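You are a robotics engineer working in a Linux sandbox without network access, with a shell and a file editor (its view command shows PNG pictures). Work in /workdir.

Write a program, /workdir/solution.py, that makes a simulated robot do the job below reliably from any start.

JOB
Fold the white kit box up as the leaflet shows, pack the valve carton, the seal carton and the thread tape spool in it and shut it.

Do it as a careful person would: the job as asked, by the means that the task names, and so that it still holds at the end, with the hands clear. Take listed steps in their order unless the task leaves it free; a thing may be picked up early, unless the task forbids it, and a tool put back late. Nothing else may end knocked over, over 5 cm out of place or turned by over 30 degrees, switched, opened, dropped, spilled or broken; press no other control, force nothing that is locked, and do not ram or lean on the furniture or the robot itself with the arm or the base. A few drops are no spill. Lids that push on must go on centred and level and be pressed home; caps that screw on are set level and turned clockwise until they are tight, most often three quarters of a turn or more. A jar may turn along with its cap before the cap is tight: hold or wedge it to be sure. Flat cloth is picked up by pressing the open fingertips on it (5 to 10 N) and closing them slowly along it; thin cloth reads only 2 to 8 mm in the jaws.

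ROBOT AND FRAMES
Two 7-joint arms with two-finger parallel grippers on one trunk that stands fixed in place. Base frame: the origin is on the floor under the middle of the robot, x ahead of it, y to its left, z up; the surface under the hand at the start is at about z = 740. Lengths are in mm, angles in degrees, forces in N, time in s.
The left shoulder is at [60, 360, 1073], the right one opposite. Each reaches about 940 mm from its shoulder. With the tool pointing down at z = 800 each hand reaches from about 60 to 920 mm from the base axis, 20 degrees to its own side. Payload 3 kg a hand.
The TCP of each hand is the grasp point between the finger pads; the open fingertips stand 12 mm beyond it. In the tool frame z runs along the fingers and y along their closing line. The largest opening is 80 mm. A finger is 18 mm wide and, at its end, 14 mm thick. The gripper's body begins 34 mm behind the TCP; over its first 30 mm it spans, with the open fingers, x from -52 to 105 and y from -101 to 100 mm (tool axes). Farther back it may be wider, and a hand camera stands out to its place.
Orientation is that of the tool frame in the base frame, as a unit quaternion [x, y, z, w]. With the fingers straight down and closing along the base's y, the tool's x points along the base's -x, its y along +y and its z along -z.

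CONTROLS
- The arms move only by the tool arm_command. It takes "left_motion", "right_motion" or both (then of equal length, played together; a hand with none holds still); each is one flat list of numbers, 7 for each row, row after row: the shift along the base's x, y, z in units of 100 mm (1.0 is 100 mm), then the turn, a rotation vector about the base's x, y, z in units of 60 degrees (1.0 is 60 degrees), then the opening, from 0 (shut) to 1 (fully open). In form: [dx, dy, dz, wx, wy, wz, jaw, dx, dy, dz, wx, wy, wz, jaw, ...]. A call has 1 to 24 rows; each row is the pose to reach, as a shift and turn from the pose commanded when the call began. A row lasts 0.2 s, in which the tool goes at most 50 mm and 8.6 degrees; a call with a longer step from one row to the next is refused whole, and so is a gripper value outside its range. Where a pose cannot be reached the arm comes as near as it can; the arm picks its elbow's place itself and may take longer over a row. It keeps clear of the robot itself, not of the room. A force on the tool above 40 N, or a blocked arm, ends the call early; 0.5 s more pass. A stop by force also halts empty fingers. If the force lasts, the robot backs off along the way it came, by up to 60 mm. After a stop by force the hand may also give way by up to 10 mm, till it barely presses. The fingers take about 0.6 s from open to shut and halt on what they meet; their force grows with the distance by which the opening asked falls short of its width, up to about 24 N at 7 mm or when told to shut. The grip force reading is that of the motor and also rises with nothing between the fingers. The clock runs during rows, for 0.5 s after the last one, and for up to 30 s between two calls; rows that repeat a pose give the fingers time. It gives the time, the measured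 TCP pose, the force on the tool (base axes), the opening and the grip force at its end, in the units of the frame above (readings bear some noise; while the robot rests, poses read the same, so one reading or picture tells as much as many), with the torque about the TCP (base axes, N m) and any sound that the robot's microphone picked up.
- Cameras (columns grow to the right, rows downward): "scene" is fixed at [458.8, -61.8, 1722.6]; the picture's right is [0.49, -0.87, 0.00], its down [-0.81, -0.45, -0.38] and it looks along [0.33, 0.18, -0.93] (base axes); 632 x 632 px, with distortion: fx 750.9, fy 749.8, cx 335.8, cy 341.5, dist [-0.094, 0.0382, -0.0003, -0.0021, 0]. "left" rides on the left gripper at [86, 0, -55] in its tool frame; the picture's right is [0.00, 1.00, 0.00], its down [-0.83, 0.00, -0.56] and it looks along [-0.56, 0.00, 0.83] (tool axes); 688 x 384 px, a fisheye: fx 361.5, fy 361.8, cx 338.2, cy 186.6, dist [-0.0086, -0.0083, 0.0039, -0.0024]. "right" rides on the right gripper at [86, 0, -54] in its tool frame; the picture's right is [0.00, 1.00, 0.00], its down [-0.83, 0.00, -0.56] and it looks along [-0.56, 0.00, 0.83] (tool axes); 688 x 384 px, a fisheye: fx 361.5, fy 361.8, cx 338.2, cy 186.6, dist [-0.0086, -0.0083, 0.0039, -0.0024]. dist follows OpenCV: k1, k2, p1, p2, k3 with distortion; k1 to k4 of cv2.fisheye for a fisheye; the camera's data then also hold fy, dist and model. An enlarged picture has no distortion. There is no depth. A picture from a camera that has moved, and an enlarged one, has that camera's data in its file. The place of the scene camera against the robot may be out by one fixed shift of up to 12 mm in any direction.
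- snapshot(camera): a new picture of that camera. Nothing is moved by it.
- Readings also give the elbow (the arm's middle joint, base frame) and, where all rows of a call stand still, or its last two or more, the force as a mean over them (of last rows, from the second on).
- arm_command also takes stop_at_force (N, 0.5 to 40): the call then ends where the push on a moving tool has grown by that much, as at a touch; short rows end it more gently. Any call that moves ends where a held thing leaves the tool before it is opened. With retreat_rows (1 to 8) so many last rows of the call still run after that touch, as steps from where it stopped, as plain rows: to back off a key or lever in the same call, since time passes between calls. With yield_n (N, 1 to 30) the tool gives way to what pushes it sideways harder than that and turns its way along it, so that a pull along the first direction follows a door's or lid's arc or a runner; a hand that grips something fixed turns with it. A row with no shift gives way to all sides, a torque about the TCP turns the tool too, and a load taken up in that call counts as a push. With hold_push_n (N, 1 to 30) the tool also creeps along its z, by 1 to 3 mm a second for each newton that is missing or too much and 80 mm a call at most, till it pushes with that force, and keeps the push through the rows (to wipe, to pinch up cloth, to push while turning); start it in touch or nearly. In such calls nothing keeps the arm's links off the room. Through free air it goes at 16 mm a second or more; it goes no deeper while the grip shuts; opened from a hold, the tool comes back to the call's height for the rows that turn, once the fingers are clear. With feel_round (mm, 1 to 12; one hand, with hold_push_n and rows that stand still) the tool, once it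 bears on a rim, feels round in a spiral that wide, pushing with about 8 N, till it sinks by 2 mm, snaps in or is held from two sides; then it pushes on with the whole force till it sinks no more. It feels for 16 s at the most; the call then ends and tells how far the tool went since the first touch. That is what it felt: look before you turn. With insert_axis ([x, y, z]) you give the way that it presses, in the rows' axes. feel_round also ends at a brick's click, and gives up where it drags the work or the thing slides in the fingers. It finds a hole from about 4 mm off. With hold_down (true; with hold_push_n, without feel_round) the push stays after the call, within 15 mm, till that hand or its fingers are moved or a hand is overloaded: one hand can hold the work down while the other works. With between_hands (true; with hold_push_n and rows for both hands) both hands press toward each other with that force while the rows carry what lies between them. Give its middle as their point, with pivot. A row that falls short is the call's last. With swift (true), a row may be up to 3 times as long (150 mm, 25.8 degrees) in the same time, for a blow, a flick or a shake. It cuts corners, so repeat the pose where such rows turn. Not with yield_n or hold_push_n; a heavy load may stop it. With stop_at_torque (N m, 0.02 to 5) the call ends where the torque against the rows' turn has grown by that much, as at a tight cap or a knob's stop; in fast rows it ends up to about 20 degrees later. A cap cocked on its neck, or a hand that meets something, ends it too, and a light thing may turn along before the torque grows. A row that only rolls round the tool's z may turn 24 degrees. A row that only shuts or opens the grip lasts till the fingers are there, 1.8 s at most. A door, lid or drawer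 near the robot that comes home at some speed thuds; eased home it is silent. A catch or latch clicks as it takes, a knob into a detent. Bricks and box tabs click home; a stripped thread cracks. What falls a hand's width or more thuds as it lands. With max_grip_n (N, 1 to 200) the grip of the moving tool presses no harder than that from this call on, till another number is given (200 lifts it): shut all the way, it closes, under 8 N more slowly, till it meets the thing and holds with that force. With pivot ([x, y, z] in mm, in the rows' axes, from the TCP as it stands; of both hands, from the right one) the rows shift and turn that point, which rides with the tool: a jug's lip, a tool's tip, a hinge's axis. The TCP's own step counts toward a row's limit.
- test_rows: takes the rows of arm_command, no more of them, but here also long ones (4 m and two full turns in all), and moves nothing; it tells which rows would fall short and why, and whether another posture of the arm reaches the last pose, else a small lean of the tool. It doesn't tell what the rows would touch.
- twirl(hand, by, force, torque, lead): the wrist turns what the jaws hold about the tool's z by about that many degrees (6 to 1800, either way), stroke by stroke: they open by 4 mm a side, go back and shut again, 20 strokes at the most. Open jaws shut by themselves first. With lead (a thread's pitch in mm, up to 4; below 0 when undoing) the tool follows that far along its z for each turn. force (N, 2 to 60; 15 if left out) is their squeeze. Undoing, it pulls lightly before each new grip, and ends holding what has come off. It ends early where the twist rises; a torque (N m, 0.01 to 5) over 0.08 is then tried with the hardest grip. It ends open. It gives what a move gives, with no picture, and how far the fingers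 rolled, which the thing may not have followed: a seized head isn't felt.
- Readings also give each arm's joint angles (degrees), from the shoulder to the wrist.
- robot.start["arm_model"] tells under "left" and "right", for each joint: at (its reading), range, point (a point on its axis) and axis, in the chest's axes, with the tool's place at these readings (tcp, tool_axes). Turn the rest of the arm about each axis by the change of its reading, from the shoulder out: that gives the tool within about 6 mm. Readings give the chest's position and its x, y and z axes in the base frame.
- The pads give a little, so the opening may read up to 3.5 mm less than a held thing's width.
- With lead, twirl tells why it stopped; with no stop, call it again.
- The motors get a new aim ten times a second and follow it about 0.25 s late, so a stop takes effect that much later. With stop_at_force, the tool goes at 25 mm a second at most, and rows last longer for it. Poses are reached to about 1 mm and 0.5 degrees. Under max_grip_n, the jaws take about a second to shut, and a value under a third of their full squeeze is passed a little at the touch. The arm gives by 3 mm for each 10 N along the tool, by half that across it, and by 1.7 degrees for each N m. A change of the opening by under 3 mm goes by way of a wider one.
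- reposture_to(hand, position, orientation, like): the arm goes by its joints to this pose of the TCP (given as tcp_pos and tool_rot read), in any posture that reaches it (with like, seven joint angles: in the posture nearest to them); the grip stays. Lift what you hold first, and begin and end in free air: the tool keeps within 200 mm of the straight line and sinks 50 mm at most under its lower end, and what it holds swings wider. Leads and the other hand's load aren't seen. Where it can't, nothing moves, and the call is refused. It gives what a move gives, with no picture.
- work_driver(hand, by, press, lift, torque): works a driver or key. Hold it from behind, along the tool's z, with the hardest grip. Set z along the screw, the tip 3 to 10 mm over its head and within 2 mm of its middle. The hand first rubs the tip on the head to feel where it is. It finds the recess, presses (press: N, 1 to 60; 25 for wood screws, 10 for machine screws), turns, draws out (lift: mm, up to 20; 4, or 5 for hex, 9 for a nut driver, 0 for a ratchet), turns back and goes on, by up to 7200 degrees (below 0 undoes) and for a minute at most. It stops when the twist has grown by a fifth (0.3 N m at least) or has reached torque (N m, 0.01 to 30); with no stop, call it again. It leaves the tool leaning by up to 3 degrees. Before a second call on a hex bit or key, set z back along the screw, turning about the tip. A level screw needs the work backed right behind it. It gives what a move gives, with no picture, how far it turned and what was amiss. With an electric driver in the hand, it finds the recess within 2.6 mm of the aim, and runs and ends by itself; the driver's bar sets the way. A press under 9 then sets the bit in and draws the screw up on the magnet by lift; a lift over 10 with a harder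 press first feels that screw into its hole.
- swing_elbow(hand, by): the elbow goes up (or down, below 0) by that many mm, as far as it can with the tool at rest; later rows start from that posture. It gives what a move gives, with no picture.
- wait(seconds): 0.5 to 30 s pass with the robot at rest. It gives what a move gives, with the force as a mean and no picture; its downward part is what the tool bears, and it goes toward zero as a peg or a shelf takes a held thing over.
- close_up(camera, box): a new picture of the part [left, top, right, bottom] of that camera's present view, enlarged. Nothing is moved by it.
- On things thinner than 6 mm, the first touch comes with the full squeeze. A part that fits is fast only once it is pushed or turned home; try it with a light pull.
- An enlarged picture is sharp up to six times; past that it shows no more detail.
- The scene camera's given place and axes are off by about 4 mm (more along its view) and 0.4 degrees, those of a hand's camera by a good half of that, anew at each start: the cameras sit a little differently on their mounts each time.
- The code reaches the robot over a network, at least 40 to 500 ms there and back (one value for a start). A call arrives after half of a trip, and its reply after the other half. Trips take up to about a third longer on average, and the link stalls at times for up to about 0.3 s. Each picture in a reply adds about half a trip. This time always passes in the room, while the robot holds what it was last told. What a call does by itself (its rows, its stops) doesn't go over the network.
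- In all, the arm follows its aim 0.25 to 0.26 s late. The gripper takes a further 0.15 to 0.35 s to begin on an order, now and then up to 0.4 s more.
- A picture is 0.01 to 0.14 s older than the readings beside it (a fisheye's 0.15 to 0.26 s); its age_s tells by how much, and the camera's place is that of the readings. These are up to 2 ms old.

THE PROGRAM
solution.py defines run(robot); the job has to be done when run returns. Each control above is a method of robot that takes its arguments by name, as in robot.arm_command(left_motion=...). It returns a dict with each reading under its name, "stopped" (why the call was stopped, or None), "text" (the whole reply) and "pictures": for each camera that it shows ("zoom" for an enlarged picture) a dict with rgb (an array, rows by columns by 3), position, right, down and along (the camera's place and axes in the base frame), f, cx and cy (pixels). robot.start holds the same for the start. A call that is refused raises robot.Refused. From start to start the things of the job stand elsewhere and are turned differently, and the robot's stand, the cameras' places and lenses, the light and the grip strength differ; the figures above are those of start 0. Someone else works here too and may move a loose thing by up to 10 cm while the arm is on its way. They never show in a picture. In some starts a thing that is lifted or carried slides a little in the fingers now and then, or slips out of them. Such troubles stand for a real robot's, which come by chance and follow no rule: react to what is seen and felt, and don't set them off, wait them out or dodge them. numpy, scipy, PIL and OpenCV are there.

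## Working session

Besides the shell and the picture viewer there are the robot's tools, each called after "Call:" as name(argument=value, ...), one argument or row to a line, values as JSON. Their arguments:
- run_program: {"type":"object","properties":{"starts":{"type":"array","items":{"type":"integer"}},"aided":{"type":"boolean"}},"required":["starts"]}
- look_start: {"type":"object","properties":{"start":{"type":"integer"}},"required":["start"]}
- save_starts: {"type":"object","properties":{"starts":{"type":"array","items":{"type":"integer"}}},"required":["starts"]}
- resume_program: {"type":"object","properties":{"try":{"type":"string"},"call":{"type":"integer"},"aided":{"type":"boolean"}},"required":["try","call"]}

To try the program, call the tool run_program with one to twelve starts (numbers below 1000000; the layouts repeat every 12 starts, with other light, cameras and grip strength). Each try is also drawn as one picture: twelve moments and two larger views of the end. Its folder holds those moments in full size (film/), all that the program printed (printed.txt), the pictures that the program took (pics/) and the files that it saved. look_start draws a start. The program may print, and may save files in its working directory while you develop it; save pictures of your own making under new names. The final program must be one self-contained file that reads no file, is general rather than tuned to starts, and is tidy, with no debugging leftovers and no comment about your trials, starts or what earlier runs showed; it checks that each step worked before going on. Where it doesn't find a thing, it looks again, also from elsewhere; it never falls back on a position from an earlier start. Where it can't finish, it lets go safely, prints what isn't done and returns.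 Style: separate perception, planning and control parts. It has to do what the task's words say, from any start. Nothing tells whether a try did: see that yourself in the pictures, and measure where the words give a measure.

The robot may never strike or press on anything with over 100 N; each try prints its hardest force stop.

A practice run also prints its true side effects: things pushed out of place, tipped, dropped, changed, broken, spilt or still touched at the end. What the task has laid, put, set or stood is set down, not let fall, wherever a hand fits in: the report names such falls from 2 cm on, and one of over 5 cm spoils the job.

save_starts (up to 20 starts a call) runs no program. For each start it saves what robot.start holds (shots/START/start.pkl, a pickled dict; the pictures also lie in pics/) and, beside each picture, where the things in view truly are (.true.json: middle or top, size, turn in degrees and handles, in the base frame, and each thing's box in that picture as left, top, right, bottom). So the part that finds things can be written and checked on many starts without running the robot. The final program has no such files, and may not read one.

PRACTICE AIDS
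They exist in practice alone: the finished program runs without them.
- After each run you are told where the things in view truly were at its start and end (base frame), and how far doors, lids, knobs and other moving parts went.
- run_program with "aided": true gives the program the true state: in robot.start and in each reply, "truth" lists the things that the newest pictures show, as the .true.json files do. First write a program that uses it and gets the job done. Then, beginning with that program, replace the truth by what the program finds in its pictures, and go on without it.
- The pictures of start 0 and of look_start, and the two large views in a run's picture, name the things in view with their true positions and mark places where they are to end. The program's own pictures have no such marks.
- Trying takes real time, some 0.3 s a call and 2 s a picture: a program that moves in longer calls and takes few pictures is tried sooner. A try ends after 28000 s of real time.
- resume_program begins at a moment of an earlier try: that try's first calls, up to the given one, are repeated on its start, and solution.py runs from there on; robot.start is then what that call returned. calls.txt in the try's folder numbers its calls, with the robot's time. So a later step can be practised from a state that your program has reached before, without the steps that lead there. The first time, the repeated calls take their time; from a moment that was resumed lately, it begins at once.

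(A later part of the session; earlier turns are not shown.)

View /tmp/check_tray.png

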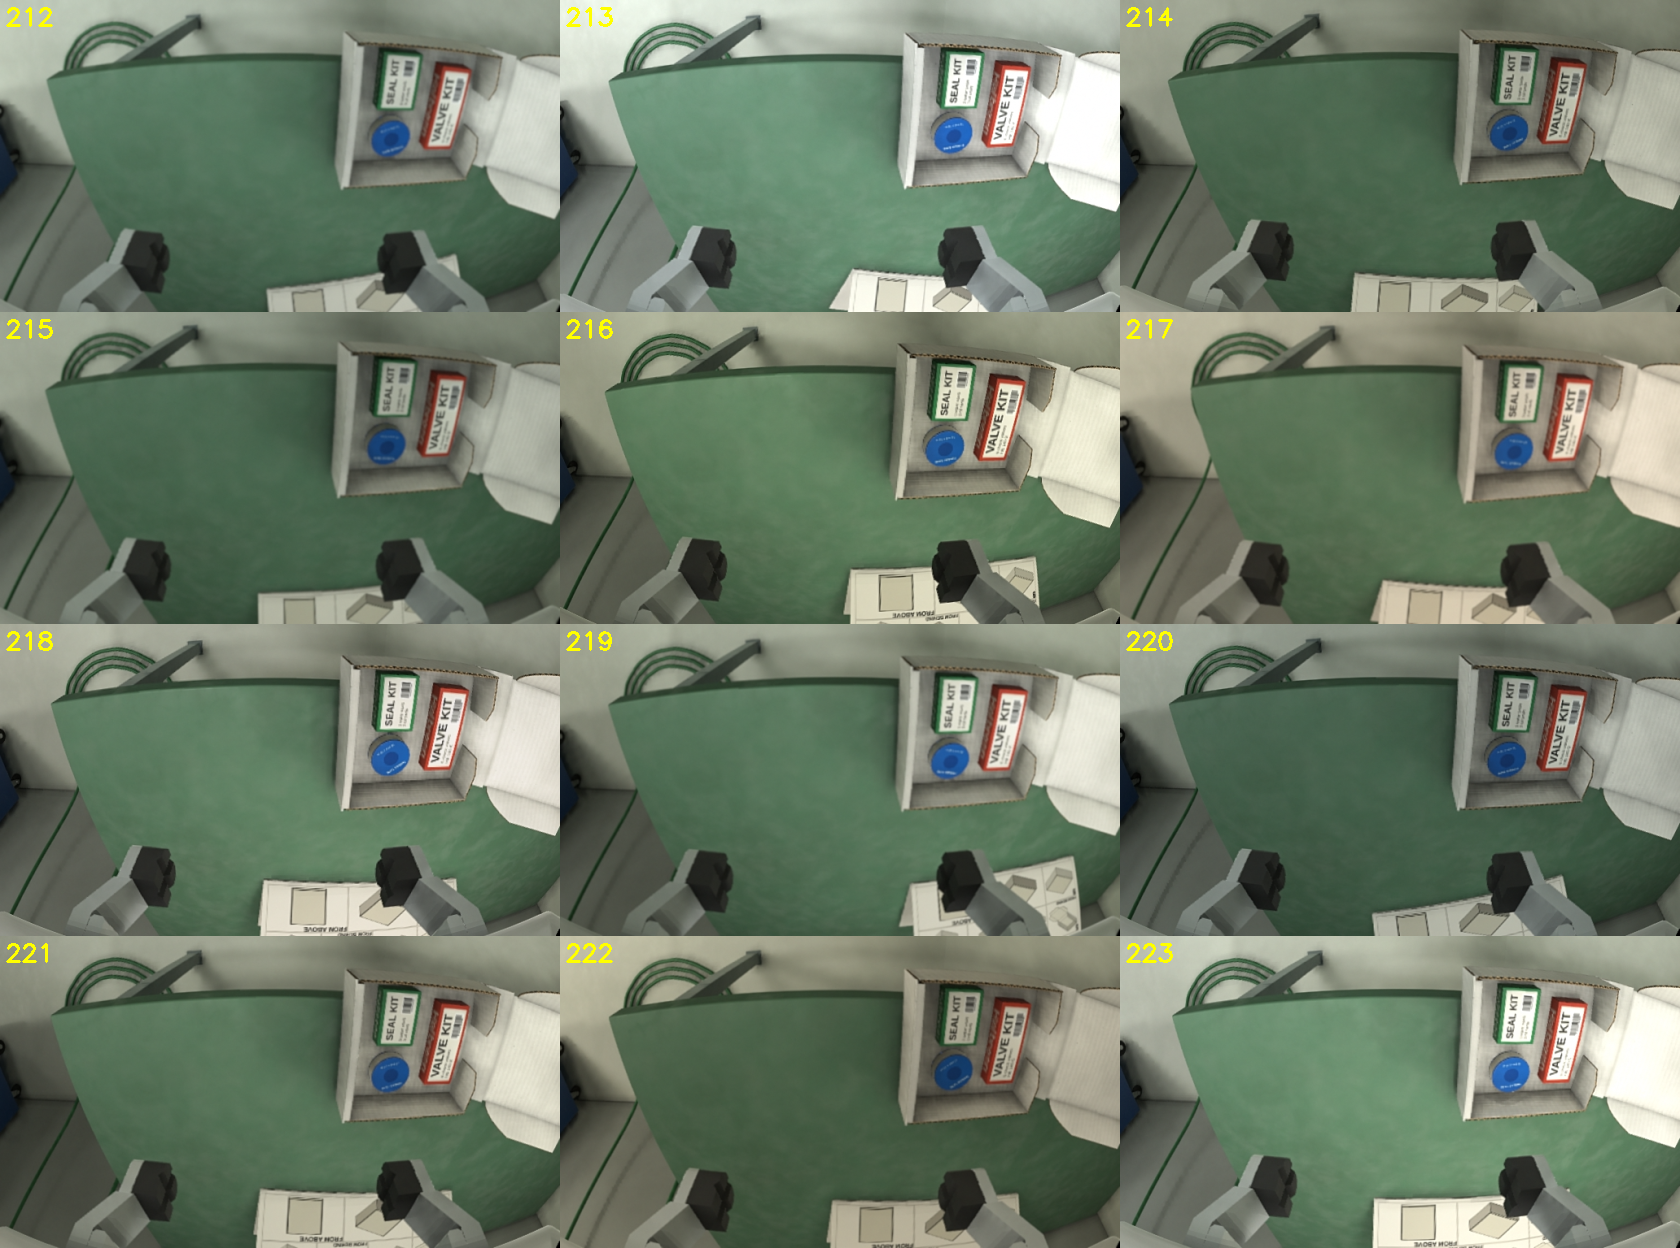

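View /tmp/check_end.png

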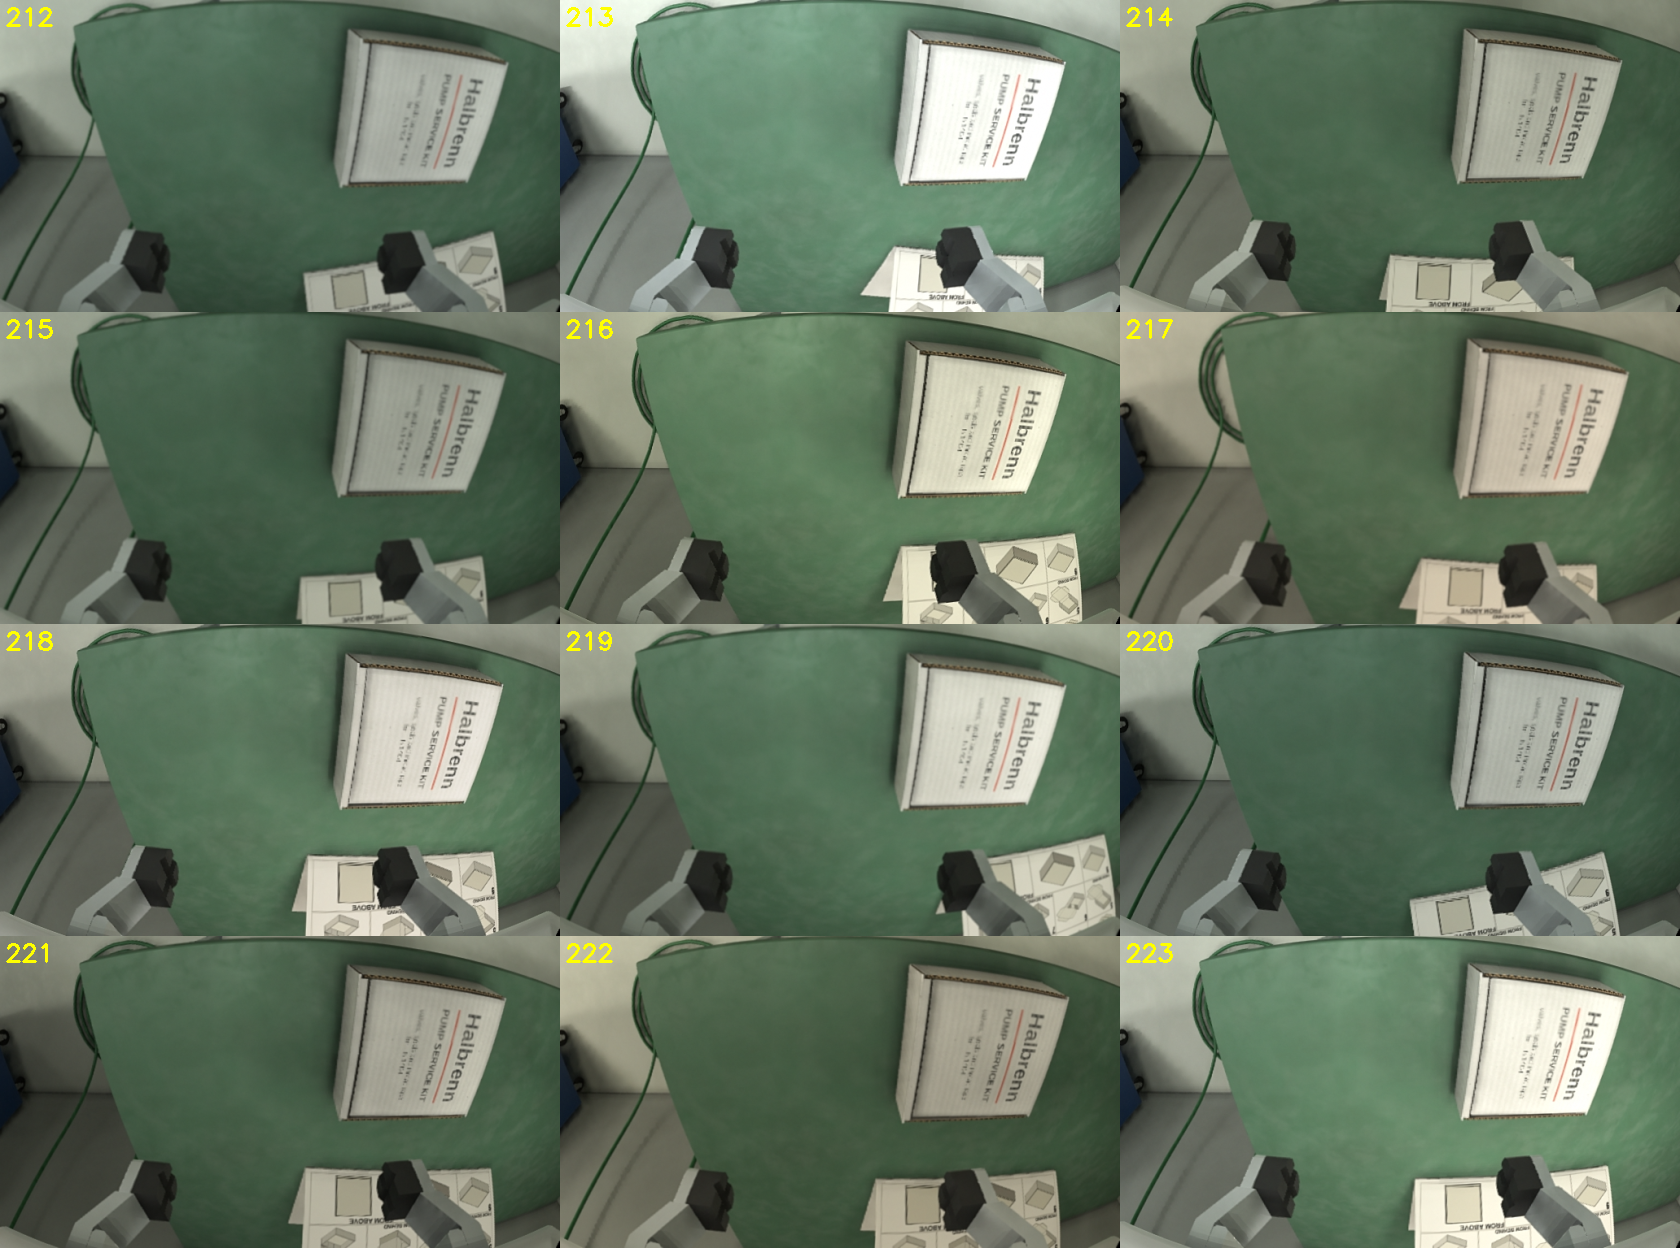

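View /tmp/check_218.png

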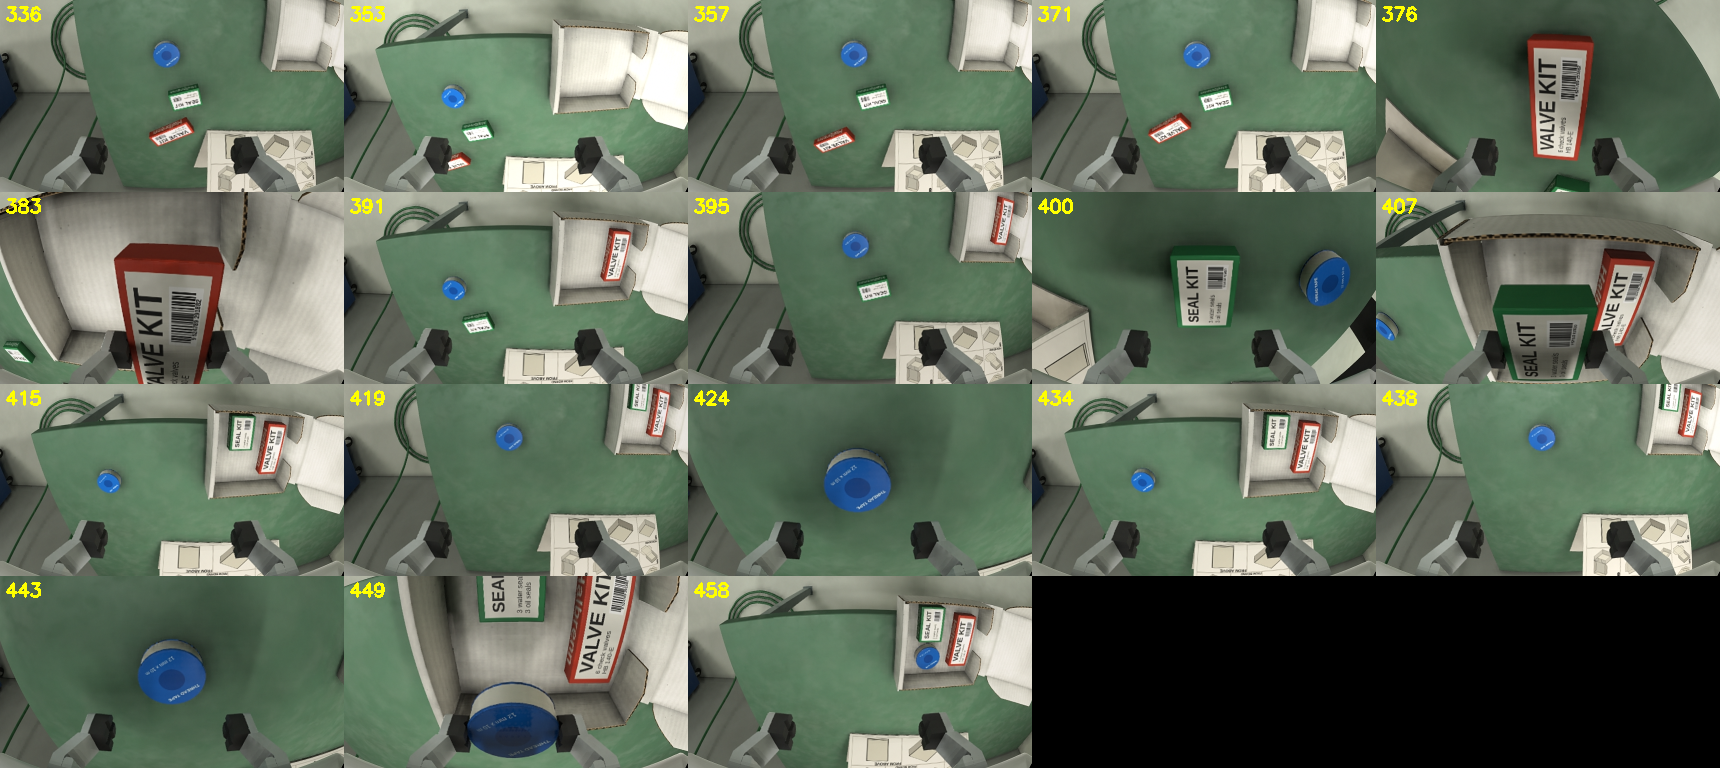

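View /tmp/check_222.png

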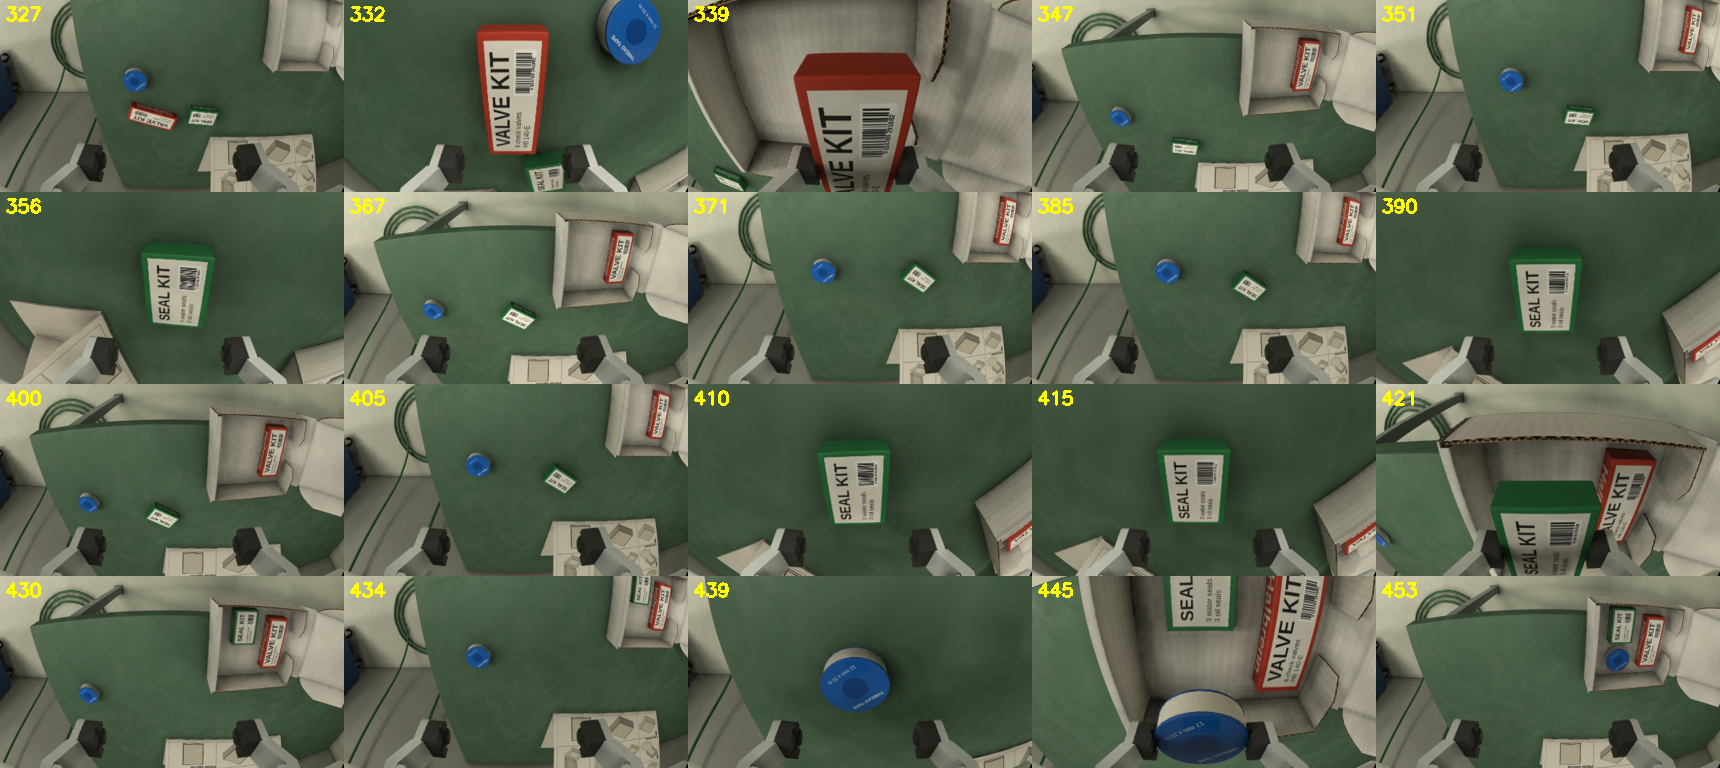

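View /tmp/check_205.png

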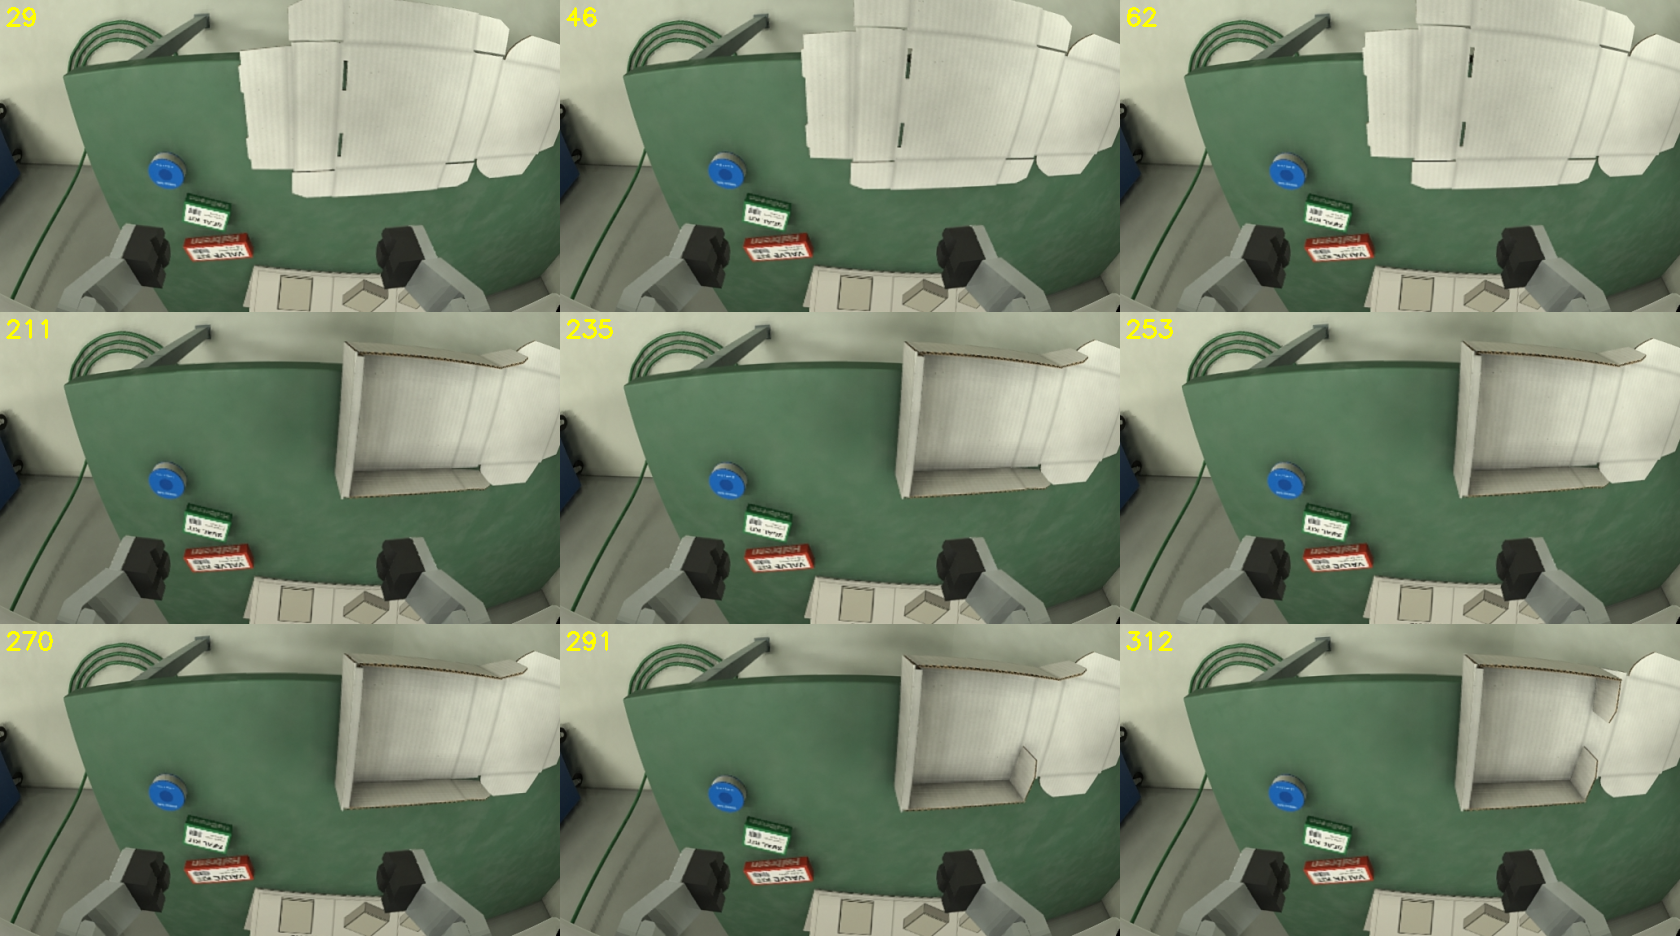

